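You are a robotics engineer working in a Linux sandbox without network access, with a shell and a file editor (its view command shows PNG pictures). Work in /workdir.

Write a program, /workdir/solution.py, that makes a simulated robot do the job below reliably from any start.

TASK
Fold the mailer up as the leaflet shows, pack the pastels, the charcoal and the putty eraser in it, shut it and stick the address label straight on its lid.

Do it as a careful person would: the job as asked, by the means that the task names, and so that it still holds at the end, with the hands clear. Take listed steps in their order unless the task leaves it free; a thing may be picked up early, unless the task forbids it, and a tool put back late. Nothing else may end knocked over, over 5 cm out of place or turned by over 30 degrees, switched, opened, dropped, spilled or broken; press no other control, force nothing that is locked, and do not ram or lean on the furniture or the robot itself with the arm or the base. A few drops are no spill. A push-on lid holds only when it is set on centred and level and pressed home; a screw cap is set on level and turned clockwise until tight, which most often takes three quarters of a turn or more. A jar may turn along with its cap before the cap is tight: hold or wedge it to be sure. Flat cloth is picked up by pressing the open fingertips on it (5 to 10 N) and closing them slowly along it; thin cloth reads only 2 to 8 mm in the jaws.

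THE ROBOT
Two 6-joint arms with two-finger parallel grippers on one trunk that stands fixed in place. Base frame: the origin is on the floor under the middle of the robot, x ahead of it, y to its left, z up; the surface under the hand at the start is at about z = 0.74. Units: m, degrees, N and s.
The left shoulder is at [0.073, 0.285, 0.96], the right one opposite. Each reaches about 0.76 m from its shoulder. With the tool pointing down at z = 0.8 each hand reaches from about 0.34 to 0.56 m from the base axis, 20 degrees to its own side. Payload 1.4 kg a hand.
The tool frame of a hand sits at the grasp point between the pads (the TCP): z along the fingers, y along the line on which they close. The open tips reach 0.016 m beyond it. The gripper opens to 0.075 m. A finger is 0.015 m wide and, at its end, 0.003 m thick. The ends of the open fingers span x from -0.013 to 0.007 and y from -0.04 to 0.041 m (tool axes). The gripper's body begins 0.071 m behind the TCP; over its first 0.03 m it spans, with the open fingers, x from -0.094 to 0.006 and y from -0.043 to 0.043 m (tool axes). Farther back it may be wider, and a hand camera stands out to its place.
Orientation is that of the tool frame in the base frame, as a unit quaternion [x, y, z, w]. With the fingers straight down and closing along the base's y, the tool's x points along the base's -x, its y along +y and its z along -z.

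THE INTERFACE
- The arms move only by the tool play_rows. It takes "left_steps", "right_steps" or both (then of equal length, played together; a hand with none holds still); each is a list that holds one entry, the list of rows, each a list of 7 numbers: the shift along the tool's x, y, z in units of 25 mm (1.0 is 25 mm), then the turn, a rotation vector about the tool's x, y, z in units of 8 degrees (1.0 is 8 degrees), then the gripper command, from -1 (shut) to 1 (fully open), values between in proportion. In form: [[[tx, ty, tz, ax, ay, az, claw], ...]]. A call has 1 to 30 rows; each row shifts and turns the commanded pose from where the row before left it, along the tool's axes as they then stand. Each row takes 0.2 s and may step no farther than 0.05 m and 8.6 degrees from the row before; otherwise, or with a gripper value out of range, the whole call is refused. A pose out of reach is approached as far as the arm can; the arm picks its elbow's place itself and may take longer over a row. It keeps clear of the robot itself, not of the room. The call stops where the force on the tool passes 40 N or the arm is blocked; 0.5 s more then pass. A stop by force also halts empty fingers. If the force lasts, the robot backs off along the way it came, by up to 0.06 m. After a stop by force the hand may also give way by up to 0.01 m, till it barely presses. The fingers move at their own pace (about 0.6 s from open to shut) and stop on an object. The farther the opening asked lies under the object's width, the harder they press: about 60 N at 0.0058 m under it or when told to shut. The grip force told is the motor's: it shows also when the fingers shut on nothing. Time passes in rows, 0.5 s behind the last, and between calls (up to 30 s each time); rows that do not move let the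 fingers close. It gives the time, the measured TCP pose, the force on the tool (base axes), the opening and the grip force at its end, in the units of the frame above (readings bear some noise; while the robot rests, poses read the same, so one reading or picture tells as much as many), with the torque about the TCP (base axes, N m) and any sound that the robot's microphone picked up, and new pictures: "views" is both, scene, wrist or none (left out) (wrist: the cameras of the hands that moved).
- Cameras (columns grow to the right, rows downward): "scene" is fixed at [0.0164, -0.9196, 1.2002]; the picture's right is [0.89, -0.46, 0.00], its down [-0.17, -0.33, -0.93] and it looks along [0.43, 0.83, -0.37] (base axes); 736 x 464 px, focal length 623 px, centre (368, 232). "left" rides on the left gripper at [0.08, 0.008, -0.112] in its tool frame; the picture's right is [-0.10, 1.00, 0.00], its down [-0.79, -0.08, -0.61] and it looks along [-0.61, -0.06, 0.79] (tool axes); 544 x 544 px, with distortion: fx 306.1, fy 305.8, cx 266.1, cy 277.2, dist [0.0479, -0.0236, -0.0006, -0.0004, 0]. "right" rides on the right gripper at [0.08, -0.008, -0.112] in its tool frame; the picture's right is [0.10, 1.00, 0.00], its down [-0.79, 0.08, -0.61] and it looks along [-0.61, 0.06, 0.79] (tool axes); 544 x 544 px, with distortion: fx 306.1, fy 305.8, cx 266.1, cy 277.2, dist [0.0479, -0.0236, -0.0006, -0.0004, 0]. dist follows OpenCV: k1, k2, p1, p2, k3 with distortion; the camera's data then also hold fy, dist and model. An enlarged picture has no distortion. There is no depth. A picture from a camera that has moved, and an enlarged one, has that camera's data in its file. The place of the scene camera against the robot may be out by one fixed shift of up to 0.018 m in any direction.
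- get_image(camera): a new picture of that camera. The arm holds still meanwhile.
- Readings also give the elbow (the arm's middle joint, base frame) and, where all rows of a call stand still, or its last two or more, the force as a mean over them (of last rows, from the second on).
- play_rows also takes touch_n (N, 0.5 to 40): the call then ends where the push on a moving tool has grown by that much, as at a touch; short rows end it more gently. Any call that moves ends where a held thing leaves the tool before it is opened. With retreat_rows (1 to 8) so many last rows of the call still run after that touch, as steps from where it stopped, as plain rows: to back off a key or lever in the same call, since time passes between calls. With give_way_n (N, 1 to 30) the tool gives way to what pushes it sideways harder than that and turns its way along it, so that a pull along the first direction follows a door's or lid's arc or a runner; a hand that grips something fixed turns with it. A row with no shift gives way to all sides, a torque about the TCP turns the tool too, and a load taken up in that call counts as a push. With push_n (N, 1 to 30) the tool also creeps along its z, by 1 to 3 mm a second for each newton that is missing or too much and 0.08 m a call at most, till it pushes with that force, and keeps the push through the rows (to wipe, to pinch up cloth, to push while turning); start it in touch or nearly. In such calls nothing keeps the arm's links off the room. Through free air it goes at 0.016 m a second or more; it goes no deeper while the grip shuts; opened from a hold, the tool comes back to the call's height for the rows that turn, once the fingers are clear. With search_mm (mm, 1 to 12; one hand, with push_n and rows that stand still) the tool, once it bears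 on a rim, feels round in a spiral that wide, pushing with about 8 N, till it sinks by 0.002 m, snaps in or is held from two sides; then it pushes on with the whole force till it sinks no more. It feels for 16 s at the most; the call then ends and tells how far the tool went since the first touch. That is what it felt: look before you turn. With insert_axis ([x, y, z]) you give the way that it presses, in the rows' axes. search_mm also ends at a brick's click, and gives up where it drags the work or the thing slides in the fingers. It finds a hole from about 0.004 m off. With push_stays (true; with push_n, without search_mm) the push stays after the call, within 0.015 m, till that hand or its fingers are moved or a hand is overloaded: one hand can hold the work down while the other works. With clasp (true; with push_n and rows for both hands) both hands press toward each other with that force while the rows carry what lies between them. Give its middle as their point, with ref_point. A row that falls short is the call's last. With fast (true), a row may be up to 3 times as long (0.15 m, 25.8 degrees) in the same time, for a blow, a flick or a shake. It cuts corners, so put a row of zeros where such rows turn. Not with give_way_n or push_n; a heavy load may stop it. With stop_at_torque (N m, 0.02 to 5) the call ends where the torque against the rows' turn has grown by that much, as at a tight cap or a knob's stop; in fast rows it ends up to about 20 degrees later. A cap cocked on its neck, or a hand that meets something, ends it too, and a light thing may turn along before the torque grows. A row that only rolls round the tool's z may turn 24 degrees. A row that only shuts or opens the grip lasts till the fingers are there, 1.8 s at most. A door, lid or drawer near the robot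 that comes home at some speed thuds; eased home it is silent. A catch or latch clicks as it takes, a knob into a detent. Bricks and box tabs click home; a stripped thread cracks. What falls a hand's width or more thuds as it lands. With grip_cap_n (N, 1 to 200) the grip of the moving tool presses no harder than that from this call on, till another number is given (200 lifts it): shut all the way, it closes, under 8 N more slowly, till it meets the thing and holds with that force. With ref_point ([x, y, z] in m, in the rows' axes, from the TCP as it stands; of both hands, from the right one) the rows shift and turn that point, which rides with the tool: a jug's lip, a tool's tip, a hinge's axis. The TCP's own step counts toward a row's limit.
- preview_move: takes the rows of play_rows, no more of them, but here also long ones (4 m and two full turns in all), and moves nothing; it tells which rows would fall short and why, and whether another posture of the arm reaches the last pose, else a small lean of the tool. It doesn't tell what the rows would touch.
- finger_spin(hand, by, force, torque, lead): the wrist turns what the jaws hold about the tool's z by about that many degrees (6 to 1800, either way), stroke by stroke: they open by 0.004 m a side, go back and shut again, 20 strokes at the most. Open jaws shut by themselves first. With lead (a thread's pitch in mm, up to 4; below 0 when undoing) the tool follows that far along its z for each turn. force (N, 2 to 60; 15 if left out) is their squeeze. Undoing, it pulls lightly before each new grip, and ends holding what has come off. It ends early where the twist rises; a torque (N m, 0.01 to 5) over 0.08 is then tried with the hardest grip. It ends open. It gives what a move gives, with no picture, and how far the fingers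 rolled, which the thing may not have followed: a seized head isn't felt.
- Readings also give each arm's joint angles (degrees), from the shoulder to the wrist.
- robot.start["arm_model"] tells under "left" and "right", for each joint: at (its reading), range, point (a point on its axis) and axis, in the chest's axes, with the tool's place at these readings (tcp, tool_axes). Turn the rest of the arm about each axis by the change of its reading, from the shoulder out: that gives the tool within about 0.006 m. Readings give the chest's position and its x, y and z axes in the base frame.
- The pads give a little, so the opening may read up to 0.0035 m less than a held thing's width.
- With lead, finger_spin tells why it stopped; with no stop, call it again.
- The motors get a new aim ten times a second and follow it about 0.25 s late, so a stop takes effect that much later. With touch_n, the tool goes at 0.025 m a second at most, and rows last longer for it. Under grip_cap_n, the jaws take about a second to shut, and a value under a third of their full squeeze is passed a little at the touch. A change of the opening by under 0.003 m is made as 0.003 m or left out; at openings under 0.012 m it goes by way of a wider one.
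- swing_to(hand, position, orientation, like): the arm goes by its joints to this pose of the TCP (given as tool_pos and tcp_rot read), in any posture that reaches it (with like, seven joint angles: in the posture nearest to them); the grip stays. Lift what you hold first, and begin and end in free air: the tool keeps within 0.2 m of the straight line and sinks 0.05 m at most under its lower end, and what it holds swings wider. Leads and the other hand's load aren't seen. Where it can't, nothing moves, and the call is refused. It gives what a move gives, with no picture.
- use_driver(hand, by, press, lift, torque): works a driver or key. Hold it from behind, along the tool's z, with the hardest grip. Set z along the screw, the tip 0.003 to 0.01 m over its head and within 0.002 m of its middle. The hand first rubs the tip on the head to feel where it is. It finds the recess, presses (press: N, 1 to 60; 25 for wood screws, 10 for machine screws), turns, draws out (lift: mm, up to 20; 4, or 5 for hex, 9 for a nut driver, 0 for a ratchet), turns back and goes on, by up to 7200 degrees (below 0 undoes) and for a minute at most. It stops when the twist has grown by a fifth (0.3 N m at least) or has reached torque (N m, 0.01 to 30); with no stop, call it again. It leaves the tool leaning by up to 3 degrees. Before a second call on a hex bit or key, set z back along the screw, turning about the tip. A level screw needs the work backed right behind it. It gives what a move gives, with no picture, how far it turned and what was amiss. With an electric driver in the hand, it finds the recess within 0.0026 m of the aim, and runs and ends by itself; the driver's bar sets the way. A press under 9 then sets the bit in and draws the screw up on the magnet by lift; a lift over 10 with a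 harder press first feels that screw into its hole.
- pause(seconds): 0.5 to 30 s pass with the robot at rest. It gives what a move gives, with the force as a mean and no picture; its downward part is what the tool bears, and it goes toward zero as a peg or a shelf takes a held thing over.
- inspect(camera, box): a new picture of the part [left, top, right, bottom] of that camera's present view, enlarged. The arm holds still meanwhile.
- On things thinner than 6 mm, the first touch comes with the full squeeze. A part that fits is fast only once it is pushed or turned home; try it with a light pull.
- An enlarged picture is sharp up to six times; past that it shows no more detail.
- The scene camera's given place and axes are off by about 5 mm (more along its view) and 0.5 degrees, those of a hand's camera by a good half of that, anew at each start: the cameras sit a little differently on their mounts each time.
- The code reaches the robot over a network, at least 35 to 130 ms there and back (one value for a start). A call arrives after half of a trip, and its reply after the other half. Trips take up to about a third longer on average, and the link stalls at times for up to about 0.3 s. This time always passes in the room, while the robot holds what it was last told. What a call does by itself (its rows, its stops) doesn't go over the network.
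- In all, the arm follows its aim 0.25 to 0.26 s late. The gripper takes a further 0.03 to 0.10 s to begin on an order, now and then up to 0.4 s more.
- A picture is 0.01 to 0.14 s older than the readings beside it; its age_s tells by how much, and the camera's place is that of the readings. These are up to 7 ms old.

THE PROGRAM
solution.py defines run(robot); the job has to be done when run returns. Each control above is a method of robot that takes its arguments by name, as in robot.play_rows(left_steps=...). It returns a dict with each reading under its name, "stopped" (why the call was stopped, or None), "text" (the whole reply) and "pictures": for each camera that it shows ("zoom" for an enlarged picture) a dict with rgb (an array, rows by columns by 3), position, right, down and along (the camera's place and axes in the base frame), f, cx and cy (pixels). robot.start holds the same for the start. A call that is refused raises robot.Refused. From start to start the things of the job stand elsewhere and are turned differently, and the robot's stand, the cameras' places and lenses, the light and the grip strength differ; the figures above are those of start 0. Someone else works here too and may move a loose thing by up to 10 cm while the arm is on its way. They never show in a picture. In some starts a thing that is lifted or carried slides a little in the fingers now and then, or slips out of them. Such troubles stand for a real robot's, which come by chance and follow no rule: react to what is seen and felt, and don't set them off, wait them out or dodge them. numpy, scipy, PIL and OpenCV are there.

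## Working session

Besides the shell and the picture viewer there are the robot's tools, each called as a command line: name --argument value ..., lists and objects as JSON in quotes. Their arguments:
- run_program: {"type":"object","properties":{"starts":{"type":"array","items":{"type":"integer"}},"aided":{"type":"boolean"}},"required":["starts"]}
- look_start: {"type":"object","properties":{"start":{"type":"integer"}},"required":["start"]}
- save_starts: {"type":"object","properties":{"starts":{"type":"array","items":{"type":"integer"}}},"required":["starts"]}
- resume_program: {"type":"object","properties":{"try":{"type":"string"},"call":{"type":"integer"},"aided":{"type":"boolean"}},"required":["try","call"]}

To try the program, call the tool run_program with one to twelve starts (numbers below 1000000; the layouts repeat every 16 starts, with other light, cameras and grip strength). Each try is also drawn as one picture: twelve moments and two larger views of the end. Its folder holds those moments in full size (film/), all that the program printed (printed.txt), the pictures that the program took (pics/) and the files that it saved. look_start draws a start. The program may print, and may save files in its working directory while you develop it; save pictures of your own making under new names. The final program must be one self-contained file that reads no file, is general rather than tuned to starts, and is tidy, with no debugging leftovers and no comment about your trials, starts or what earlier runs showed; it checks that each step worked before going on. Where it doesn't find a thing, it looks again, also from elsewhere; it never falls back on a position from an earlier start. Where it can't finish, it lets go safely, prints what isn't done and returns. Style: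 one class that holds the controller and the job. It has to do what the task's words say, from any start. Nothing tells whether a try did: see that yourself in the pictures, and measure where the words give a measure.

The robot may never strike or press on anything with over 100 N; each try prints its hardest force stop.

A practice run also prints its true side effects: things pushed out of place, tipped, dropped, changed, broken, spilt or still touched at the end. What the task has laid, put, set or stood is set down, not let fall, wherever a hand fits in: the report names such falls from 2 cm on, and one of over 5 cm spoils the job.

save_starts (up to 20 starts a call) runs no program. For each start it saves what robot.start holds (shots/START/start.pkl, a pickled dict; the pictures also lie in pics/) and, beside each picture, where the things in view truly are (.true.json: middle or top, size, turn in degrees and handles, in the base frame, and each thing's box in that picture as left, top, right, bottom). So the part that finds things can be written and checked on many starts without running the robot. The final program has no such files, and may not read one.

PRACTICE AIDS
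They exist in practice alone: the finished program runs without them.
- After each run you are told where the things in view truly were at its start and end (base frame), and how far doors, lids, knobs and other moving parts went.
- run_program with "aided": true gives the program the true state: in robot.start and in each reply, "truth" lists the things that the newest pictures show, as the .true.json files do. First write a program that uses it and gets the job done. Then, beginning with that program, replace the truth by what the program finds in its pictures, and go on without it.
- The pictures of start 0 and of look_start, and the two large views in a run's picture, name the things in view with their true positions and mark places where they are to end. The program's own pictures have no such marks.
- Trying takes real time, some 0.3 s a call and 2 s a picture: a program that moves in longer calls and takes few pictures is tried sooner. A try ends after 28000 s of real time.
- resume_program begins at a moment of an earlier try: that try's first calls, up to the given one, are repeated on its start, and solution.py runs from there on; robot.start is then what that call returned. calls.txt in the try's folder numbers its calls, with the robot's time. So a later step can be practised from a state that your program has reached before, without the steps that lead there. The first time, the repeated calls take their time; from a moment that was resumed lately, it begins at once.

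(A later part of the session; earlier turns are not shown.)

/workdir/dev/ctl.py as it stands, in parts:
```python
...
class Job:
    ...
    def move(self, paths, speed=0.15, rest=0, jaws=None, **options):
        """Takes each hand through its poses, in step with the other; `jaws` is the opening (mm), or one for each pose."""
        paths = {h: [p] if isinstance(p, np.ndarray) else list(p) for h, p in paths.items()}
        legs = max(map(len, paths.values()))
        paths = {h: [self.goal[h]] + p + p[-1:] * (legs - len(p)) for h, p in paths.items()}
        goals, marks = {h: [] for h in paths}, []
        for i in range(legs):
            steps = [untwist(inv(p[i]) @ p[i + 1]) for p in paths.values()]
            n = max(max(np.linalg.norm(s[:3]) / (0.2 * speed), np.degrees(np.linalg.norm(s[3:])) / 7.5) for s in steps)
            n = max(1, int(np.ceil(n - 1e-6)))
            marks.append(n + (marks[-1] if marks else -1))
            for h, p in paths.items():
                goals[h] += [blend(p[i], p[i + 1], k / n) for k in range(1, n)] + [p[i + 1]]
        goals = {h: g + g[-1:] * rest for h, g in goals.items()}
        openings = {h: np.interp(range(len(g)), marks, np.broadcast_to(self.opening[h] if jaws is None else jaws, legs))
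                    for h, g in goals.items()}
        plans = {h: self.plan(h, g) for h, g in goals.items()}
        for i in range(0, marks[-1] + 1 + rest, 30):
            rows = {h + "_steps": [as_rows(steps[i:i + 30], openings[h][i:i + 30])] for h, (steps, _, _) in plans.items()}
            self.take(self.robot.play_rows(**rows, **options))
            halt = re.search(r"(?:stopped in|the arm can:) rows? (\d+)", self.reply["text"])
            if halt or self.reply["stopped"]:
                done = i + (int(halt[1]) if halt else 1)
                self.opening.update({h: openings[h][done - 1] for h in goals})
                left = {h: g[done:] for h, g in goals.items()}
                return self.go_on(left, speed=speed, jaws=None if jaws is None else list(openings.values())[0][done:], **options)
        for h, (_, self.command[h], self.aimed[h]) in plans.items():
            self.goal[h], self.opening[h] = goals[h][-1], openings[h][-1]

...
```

```bash
cd /workdir; for d in runs/066*; do echo $d; grep -E '=====|TROUBLE|EXC' $d/log.txt | cut -c1-220; done
```

```text
runs/066_start1
===== 0 find the mailer call 0 t 0.0 22:47:42
===== 1 lay the blank square call 26 t 67.1 22:48:33
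===== 2 fold up the front wall call 42 t 89.5 22:48:57
102 TROUBLE the front wall doesn't stand ['front_wall:1228', 'require:671']
171 TROUBLE the front flap can't be lifted ['front_wall:1218', 'pry:1046']
172 TROUBLE the left hand can't reach [0.361 0.239 0.871]: [  5.  44.  78.  91.  64. -87.] ['let_go:1661', 'withdraw:1088', 'move:774', 'plan:805']
173 TROUBLE the left hand can't reach [0.363 0.241 0.873]: [  5.  45.  77.  91.  64. -87.] ['let_go:1661', 'withdraw:1088', 'move:774', 'plan:805']
EXC SystemError('troubles') ['exp:1830', 'run:1714', 'attempt:1686', 'troubled:1752']
runs/066_start10
===== 0 find the mailer call 0 t 0.0 22:47:42
===== 1 lay the blank square call 26 t 67.7 22:48:34
===== 2 fold up the front wall call 69 t 132.7 22:49:52
===== 3 fold in one front ear call 109 t 247.7 22:52:06
===== 4 fold in the other front ear call 126 t 301.1 22:53:49
140 TROUBLE an arm fell short of its aim ['front_ear:1234', 'push_round:1148', 'move:783', 'go_on:798', 'move:783', 'go_on:794']
158 TROUBLE stopped in row 4 (left hand): the force on the tool passed its limit at 51 N (the readings are from after the stop) (hand on the robot's body); the commanded po ['front_ear:1234', 'push_round:1148', 'move:783
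176 TROUBLE stopped in row 4 (left hand): the force on the tool passed its limit at 67 N (the readings are from after the stop) (hand on the robot's body); the commanded po ['front_ear:1234', 'push_round:1148', 'move:783
runs/066_start2
===== 0 find the mailer call 0 t 0.0 22:47:42
===== 1 lay the blank square call 26 t 67.0 22:48:33
===== 2 fold up the front wall call 49 t 107.6 22:49:18
===== 3 fold in one front ear call 92 t 222.2 22:51:33
103 TROUBLE an arm fell short of its aim ['front_ear:1234', 'push_round:1148', 'move:783', 'go_on:798', 'move:783', 'go_on:794']
===== 4 fold in the other front ear call 128 t 305.4 22:54:01
===== 5 fold up the back wall call 148 t 362.0 22:55:54
===== 6 roll in one side call 182 t 460.8 22:59:10
230 TROUBLE the right side's tabs haven't clicked home ['side:1367', 'require:671']
238 TROUBLE the left hand can't reach [0.504 0.085 0.92 ]: [ 11.  77.   9. 114.  35. -67.] ['side:1346', 'pinch:1128', 'glide:813', 'posture:747']
241 TROUBLE the left hand can't reach [0.503 0.087 0.92 ]: [ 11.  76.  10. 113.  35. -67.] ['side:1346', 'pinch:1128', 'glide:813', 'posture:747']
EXC SystemError('troubles') ['exp:1830', 'run:1714', 'attempt:1680', 'troubled:1752']
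runs/066_start7
===== 0 find the mailer call 0 t 0.0 22:47:42
===== 1 lay the blank square call 26 t 65.8 22:48:32
===== 2 fold up the front wall call 49 t 108.4 22:49:20
===== 3 fold in one front ear call 80 t 198.1 22:51:07
91 TROUBLE an arm fell short of its aim ['front_ear:1234', 'push_round:1148', 'move:783', 'go_on:798', 'move:783', 'go_on:794']
110 TROUBLE an arm fell short of its aim ['front_ear:1234', 'push_round:1148', 'move:783', 'go_on:798', 'move:783', 'go_on:794']
129 TROUBLE an arm fell short of its aim ['front_ear:1234', 'push_round:1148', 'move:783', 'go_on:798', 'move:783', 'go_on:794']
```

```bash
cd /workdir
f(){ sed 's/play_rows  //; s/hand out of reach, approached as far as the arm can: row [0-9]* (//; s/the arm would meet the robot.s //' | cut -c1-135; }; echo S7; sed -n '/^26 /,/TROUBLE/p' runs/066_start7/log.txt | f; echo S1; sed -n '/===== 2/,/TROUBLE/p' runs/066_start1/log.txt | f; echo S10; sed -n '/===== 1/,/===== 2/p' runs/066_start10/log.txt | f; grep -h misfit runs/066*/log.txt
```

```text
S7
26 misfit [1.1 1.4 0.9 1.4 1.3 1.  1.3 1.4 4.5]
===== 1 lay the blank square call 26 t 65.8 22:48:32
28 SIGHT label 0.66 453,321,-90 true 448,330,815,-90,0
30 SEE r 0.84/302 mv 1.0,1.3,0.1 err 8,-4,-1 
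38 SEE r 0.92/402 mv 10.5,2.4,2.0 err 7,-1,-1 
40 SEE r 0.85/274 mv 0.6,1.8,-0.1 err 8,1,-1 
49 SEE r 0.91/404 mv 0.7,-2.1,-1.0 err 9,1,-1 
===== 2 fold up the front wall call 49 t 108.4 22:49:20
52 SEE r 0.92/168 mv -4.2,-0.5,0.1 err 5,0,-1 
57 down r p 47.5,-140.7,-4.4 d 21,-32,-5 F 1,-0,23 g74 M(0.367,-0.021,0.742,-90.0,t0) 
58 pinned r p 46.9,-68.5,-3.1 d 25,-35,-14 F 0,-1,22 g66 
60 pried r p 47.4,-63.2,-0.2 d 14,25,-26 F -3,1,28 g64 M(0.367,-0.021,0.741,-90.0,t0) front=40
61 held r p 40.8,-87.3,22.2 d 15,21,-30 F -3,0,28 g64 
65 SEE r 0.93/209 mv 3.9,-0.2,-0.3 err 7,0,-1 front=15
69 hold l p -48.3,18.5,-2.8 d -25,-16,-20 F -4,-5,27 g0 M(0.367,-0.022,0.741,-90.0,t0) front=16
71 SEE r 0.94/126 mv -0.3,-0.6,0.0 err 7,-0,-1 front=16
74 folded r p 29.2,-4.7,29.1 d 15,-14,-13 F 0,-2,9 g0 M(0.368,-0.023,0.741,-89.0,t0) fearL=-55 fearR=-55 front=154
75 let go r p 28.1,-58.1,97.3 d 4,-3,-1 F -3,2,-2 g0 M(0.369,-0.023,0.741,-89.0,t0) fearL=-30 fearR=-30 front=92
80 SEE l 0.81/473 mv 0.5,-0.2,0.7 err 7,-2,-1 front=92 fearR=0(-30) fearL=0(-30)
===== 3 fold in one front ear call 80 t 198.1 22:51:07
84 pinched r p 46.2,-58.5,49.4 d -1,-1,-2 F -1,3,5 g2 M(0.367,-0.022,0.742,-89.0,t0) front=89
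86 clamped r p 47.5,-61.3,46.7 d 17,-11,-11 F -2,-0,20 g2 M(0.37,-0.02,0.742,-89.0,t0) 
88 SEE l 0.90/361 mv -2.0,-0.1,-0.1 err 6,-0,-1 fearR=0(-30) fearL=-31
   # 90 left row 2: body; short by 0.006 m and 0.0 degrees)
   # 91 left row 1: body; short by 0.015 m and 1.0 degrees)
91 TROUBLE an arm fell short of its aim ['front_ear:1234', 'push_round:1148', 'move:783', 'go_on:798', 'move:783', 'go_on:794']
S1
===== 2 fold up the front wall call 42 t 89.5 22:48:57
46 SEE l 0.91/172 mv 1.4,2.1,-0.2 err 2,-5,1 
49 down l p -44.2,-145.0,-2.0 d -15,-33,-1 F -0,0,21 g75 M(0.375,0.13,0.742,-90.0,t0) 
50 pinned l p -44.9,-71.7,-2.3 d -18,-37,-11 F 1,2,22 g64 M(0.374,0.13,0.742,-90.0,t0) 
52 pried l p -50.0,-67.3,-3.6 d -3,27,-20 F 1,-1,18 g54 M(0.371,0.132,0.742,-90.0,t0) 
56 SEE l 0.90/171 mv -1.4,-4.2,0.0 err 2,-6,1 
59 down l p -45.9,-142.8,-2.0 d -14,-30,-2 F 0,-1,22 g75 
60 pinned l p -44.9,-70.5,-1.8 d -19,-34,-10 F 0,2,22 g64 M(0.37,0.132,0.742,-90.0,t0) 
62 pried l p -49.3,-65.8,-3.8 d -4,27,-20 F 1,0,18 g52 M(0.368,0.134,0.742,-90.0,t0) 
66 SEE l 0.89/171 mv -1.9,-1.4,-0.2 err 2,-6,1 
69 down l p -42.4,-142.6,-1.0 d -18,-40,-0 F 1,3,19 g74 M(0.37,0.134,0.742,-90.0,t0) 
70 pinned l p -43.0,-70.3,-1.6 d -22,-44,-11 F 1,3,20 g65 M(0.369,0.134,0.742,-90.0,t0) 
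72 pried l p -46.9,-66.2,-3.7 d -4,27,-20 F 1,0,19 g55 M(0.366,0.135,0.742,-90.0,t0) 
76 SEE l 0.89/171 mv -1.7,-2.6,0.1 err 2,-6,1 
81 down l p -45.0,-143.2,-1.4 d -16,-36,-1 F 1,-0,20 g74 M(0.367,0.135,0.742,-90.0,t0) 
82 pinned l p -44.6,-72.1,-1.9 d -21,-39,-10 F -0,3,19 g64 M(0.366,0.136,0.742,-90.0,t0) 
83 held l p -37.9,-103.9,0.8 d -19,-38,-6 F 0,2,19 g64 
87 SEE l 0.95/216 mv -1.7,-3.1,-0.0 err 1,-8,1 front=-0
91 hold r p 50.0,18.7,-3.3 d 32,-16,-28 F 3,-4,27 g0 M(0.366,0.136,0.741,-90.0,t0) 
93 SEE l 0.96/127 mv 0.9,0.8,-0.0 err 2,-7,1 front=-0
96 folded l p -40.2,-8.4,25.5 d 2,3,0 F 0,-3,2 g0 
97 let go l p -29.6,-54.6,100.2 d -2,-6,-3 F 0,3,-0 g0 
102 SEE r 0.92/420 mv -2.2,-1.5,0.5 err -0,-9,1 front=-0
102 TROUBLE the front wall doesn't stand ['front_wall:1228', 'require:671']
S10
===== 1 lay the blank square call 26 t 67.7 22:48:34
28 SIGHT label 0.61 541,323,-104 true 298,330,815,-90,0
30 SIGHT label 0.71 293,330,-91 true 298,330,815,-90,0
32 SEE r 0.89/221 mv 0.8,1.6,-0.1 err 1,-1,0 
42 SEE r 0.91/396 mv -2.2,-30.6,7.6 err 0,-5,-0 
44 SEE r 0.88/268 mv 0.2,1.4,-0.0 err 0,-3,-0 
56 SEE r 0.90/399 mv -0.6,-9.8,4.0 err 1,-4,-0 
58 SEE r 0.89/271 mv -0.8,0.3,0.1 err 0,-4,0 
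69 SEE r 0.88/403 mv -0.4,-4.1,1.5 err 0,-4,-0 
===== 2 fold up the front wall call 69 t 132.7 22:49:52
26 misfit [1.4 1.9 1.4 0.8 2.1 1.4 1.  1.2 3.6]
26 misfit [1.5 1.  0.9 0.8 3.2 1.6 1.  1.1 1.6 3.2]
26 misfit [1.  1.4 1.2 1.4 2.  1.1 1.  0.8 3.4]
26 misfit [1.1 1.4 0.9 1.4 1.3 1.  1.3 1.4 4.5]
```

```bash
cd /workdir; f(){ sed 's/play_rows  //; s/hand out of reach, approached as far as the arm can: row [0-9]* (//; s/the arm would meet the robot.s //; s/M([^)]*,t0) //' | cut -c1-135; }; echo S10; sed -n '/===== 2/,/held/p' runs/066_start10/log.txt | f; echo S2;  sed -n '/===== 2/,/held/p;/===== 5/,/TROUBLE/p' runs/066_start2/log.txt | f
```

```text
S10
===== 2 fold up the front wall call 69 t 132.7 22:49:52
73 SEE l 0.92/166 mv 3.6,0.5,-0.3 err 4,-4,-1 
76 down l p -48.8,-140.8,-4.9 d -24,-32,-6 F -2,2,25 g74 
77 pinned l p -49.3,-69.6,-4.0 d -27,-34,-16 F -1,2,24 g66 
79 pried l p -48.4,-63.2,-4.5 d -15,20,-22 F 1,1,23 g54 
83 SEE l 0.92/157 mv -1.2,-0.3,0.3 err 3,-3,-1 
86 down l p -47.4,-138.3,-4.9 d -25,-28,-8 F -0,-1,25 g74 
87 pinned l p -46.7,-66.6,-4.0 d -28,-29,-16 F -0,1,26 g68 
89 pried l p -46.6,-64.0,-1.1 d -15,23,-26 F 2,1,28 g65 front=39
90 held l p -39.9,-89.4,22.1 d -16,20,-29 F 1,0,28 g65 
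S2
===== 2 fold up the front wall call 49 t 107.6 22:49:18
52 SEE r 0.91/169 mv -2.3,2.0,-0.1 err 5,6,-1 
57 down r p 46.7,-142.0,-5.1 d 17,-29,-2 F -0,-2,23 g74 
58 pinned r p 46.7,-69.8,-3.6 d 20,-32,-11 F 0,-0,22 g65 
60 pried r p 48.9,-64.3,-3.5 d 8,29,-22 F -2,2,23 g54 
64 SEE r 0.89/171 mv 2.1,-1.3,0.3 err 4,6,-1 
69 down r p 46.7,-138.8,-3.9 d 19,-25,-3 F 1,-2,22 g74 
70 pinned r p 46.7,-66.2,-2.5 d 22,-27,-11 F -0,-1,21 g67 
72 pried r p 49.2,-65.0,-0.4 d 8,33,-25 F -1,2,30 g63 front=39
73 held r p 42.6,-89.8,22.3 d 9,29,-29 F -1,3,30 g63 
===== 5 fold up the back wall call 148 t 362.0 22:55:54
152 SEE r 0.81/143 mv 0.3,3.0,-0.2 err 7,7,-2 
156 down r p 107.3,128.1,-5.0 d -16,11,-14 F 1,-8,25 g72 
157 pinned r p 106.2,57.8,-2.2 d -14,10,-16 F 3,-4,24 g69 
159 pried r p 104.2,54.7,-3.6 d 2,-47,-25 F 1,5,17 g64 back=38 bearR=1
160 held r p 104.6,83.1,16.1 d 2,-44,-31 F 1,4,18 g64 
165 SEE r 0.70/259 mv -0.7,-1.9,0.3 err 7,6,-1 back=10
168 behind r p 118.2,129.1,5.0 d -2,2,-2 F 0,-0,2 g0 back=11 bearR=-1 lid=-2
169 hooked r p 116.1,52.4,58.2 d 12,-55,-59 F 1,1,17 g0 back=97 bearR=8
172 alone r p 116.9,53.2,59.7 d 12,-56,-61 F 3,1,18 g0 M(0.37,-0.072,0.743,-89.0,t1) bearR=9 outerR=1
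175 pinched l p -79.3,48.1,128.9 d 3,-7,-4 F -3,-5,0 g2 M(0.374,-0.07,0.744,-91.0,t1) lid=2 wingL=4
179 has it l p -80.4,30.8,121.4 d -14,-29,-24 F -4,-0,10 g2 back=101 lid=-6 wingL=1
181 bent l p -79.0,-18.7,92.6 d -22,-30,-28 F -3,-1,13 g2 back=144 bearL=-17 lid=-41
182 propped l p -78.8,78.2,121.2 d -13,-10,-21 F 1,-4,7 g2 back=88 bearL=-6 lid=-21 wingL=2
===== 6 roll in one side call 182 t 460.8 22:59:10
184 SEE r 0.88/350 mv 5.5,-3.5,0.3 err 7,6,-1 back=88 lid=-21 bearR=-5 bearL=0(-6)
   # 186 the right forearm leant on something, up to 8 N
186 behind r p 136.0,84.1,40.0 d -4,5,-1 F 1,-1,1 g0 bearR=-6 outerR=0 wingR=-1
   # 187 the right forearm leant on something, up to 5 N
187 miss -10 r p 66.7,41.3,48.5 d -1,10,3 F 1,-4,2 g0 back=91 bearR=152 lid=-25 wingL=2
188 bent r p 67.2,43.6,49.0 d -1,8,3 F 1,-4,2 g0 bearR=154
190 let go r p 140.9,17.4,86.8 d -3,-5,-0 F -1,-1,-2 g0 bearR=92
193 SEE r 0.87/381 mv -0.4,0.2,-0.2 err 6,4,-1 back=91 lid=-25 bearR=91 bearL=0(-6)
198 SEE r 0.94/124 mv 2.6,6.4,0.6 err 8,7,-1 bearL=0(-6)
203 down r p 249.0,-14.7,-2.8 d 16,-20,-4 F -1,-2,25 g74 lid=-27 wingL=1
204 pinned r p 175.9,-14.5,-1.7 d 17,-21,-11 F -0,-1,26 g71 back=92
206 pried r p 172.4,-13.1,-2.0 d -26,-16,-18 F 5,-0,27 g64 bearR=95 innerR=40
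207 held r p 199.1,-7.2,22.0 d -22,-15,-22 F 5,-0,27 g64 
211 SEE r 0.93/195 mv -0.7,-3.5,0.6 err 8,4,-1 lid=-30(-26) innerR=15 bearL=0(-6)
215 behind r p 250.4,-7.8,5.6 d -3,2,0 F 1,-0,1 g0 back=91 innerR=16 lid=-26
217 forked r p 82.7,-9.1,16.7 d 4,1,-1 F -1,1,6 g32 bearR=90 fearR=90 front=87 innerR=136 outerR=90 topR=21
218 squeezed r p 93.3,-8.4,14.4 d 1,1,1 F -4,1,2 g8 innerR=123 topR=56
220 slid r p 94.0,-10.3,11.6 d 8,-17,-9 F -1,-3,24 g9 innerR=120 topR=60
225 pressed r p 96.2,-7.6,68.2 d -10,-16,-11 F 1,-1,24 g0 fearR=91 innerR=86 outerR=50 topR=34
229 pressed r p 95.3,-8.5,69.2 d -10,-15,-12 F 0,1,22 g0 fearR=92 outerR=48
230 TROUBLE the right side's tabs haven't clicked home ['side:1367', 'require:671']
```

```bash
cd /workdir; cat > f.sh <<'E'
#!/bin/bash
sed 's/play_rows  //; s/hand out of reach, approached as far as the arm can: row [0-9]* (//; s/the arm would meet the robot.s //; s/M([^)]*,t0) //; s/; the commanded pose is now the measured one//g; s/(the readings are from after the stop)//g' | cut -c1-${1:-140}
E
chmod +x f.sh; grep -E ' (st[0-9]|squeezed|slid|pressed) ' runs/055*/log.txt | ./f.sh; grep -h -E 'forearm|leant' runs/0{52,55}*/log.txt | head -3; sed -n '/^_B/p;/^def platform/,+3p' dev/sim.py | cut -c1-220; grep -B1 -A4 -m1 'body' runs/066_start2/log.txt | ./f.sh;  grep -B1 -A2 'body' runs/066_start10/log.txt | ./f.sh | head -12
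```

```text
185 st0 l p -237.4,-6.8,17.3 d 12,-2,3 F -2,0,-2 g0 innerL=23 topL=1
186 st1 l p -202.2,-6.0,49.4 d 7,-3,1 F -1,-1,1 g0 innerL=46 outerL=3 topL=12
187 st2 l p -154.1,-6.5,94.5 d 4,-3,1 F -1,0,-3 g0 innerL=45 outerL=39
188 st3 l p -107.4,-9.4,108.5 d 1,-0,-3 F -2,0,3 g20 innerL=41 outerL=72 topL=9
189 st4 l p -95.8,-11.8,65.9 d 2,-1,-4 F -2,0,4 g60 front=88 innerL=53 outerL=90 topL=40
190 st5 l p -82.8,-8.1,42.1 d -4,-3,-4 F -1,-2,2 g38 fearL=92 innerL=69 outerL=87 topL=72
191 st6 l p -82.7,-9.7,16.8 d -2,2,-1 F -1,-4,2 g32 bearL=92 fearL=91 innerL=74 outerL=89 topL=87
192 squeezed l p -92.0,-10.1,16.2 d -3,2,-1 F 3,2,4 g8 bearL=90 fearL=90 innerL=108 outerL=90 topL=72
194 slid l p -93.6,-9.8,11.4 d -9,-12,-8 F 3,-1,18 g9 innerL=102 topL=78
199 pressed l p -97.5,-4.9,70.4 d 13,-11,-13 F -2,-2,25 g0 innerL=95 topL=84
249 squeezed r p 92.5,-8.3,16.1 d 3,0,-1 F -3,2,7 g8 innerR=107 outerR=90 topR=73
251 slid r p 93.9,-9.4,9.0 d 12,-15,-9 F -2,-1,18 g9 innerR=100 topR=81
259 pressed r p 97.7,-4.9,68.1 d -8,-16,-15 F 2,-0,25 g0 innerR=92 lid=-21 topR=88
def platform(T,gap):
    p=apply(T,cloud(gap)); return np.hypot(np.maximum(p[:,0]-0.15,0),np.maximum(p[:,2]-0.825,0)).min()
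def draw(items,angles,size=420,views=((0,90),(0,0),(90,0)),centre=(0,0.02,0.08),span=0.5):
    "items: (T in mailer frame,gap,colour). views: (azimuth, elevation) orthographic"
100 SEE l 0.88/331 mv -0.2,-5.4,0.2 err 6,5,-1 fearR=0(-22) fearL=-23
   # 102 left row 2: body; short by 0.01 m and 0.0 degrees)
   # 103 left row 1: body; short by 0.021 m and 1.0 degrees)
103 TROUBLE an arm fell short of its aim ['front_ear:1234', 'push_round:1148', 'move:783', 'go_on:798', 'move:783', 'go_on:794']
111 SEE l 0.81/405 mv -0.7,-0.3,0.0 err 5,5,-1 front=90 fearR=0(-22) fearL=-6(-22)
115 pinched r p 46.6,-59.8,47.0 d -2,0,0 F 0,1,3 g3 front=89
137 SEE l 0.93/304 mv -1.6,-2.4,0.6 err -1,-2,-1 fearL=-30
   # 139 left row 2: body; short by 0.007 m and 0.0 degrees)
   # 140 left row 1: body; short by 0.016 m and 1.0 degrees)
140 TROUBLE an arm fell short of its aim ['front_ear:1234', 'push_round:1148', 'move:783', 'go_on:798', 'move:783', 'go_on:794']
148 SEE l 0.92/414 mv 1.6,-1.5,-0.3 err -0,-4,-1 front=90 fearL=-30
--
156 SEE l 0.91/335 mv -1.9,-4.1,0.2 err -1,-2,0 fearL=-30
   # 158 play_rows stopped in row 4 (left hand): the force on the tool passed its limit at 51 N  (hand on the robot's body) left row 3: body
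158 TROUBLE stopped in row 4 (left hand): the force on the tool passed its limit at 51 N  (hand on the robot's body); the commanded po ['fro
166 SEE l 0.92/413 mv 2.0,-2.6,-0.1 err -1,-3,0 front=90 fearL=-30
170 pinched r p 46.6,-60.3,46.7 d -2,0,1 F -1,1,3 g2 
--
```

```bash
cd /workdir && wc dev/*.py
```

```text
   117    874   6747 dev/art.py
    17     55   1366 dev/cal1.py
    30    117   2371 dev/cal2.py
    24     69   1166 dev/cal3.py
    45    161   2890 dev/cal4.py
    41    113   2375 dev/caldes.py
   312   2015  15968 dev/ctl.py
   110    480   7065 dev/dbg.py
    72    344   4715 dev/dry.py
     3      4     56 dev/e.py
    28     71   1644 dev/f1.py
   209   1276  11300 dev/fin.py
   433   2869  23383 dev/fold.py
   450   2806  20065 dev/geo.py
    30     97   1431 dev/geo1.py
    49    113   3065 dev/geo2.py
    19     47   1103 dev/hv.py
     5     20    295 dev/items.py
    29    119   1905 dev/lay.py
    71    214   3352 dev/lib0.py
   133    910   7924 dev/lid.py
   126    809   7051 dev/lid_old.py
    13     42    632 dev/mont.py
    19     82   1131 dev/o1.py
     7     23    511 dev/o2.py
    63    615   4306 dev/prints.py
    36    234   3555 dev/r2.py
     7     11    707 dev/r3.py
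    20     46   1515 dev/roll1.py
    82    306   5193 dev/sim.py
    22     76   1715 dev/t1.py
     9     30    767 dev/t2.py
    23     86   1449 dev/t3.py
     5     14    375 dev/t4.py
    17     46    713 dev/t5.py
    23     69   1142 dev/t6.py
     6     14    319 dev/t7.py
    12     40    751 dev/t8.py
   127    326   8003 dev/vis0.py
    20    122   1665 dev/vt.py
  2864  15765 161686 total
```

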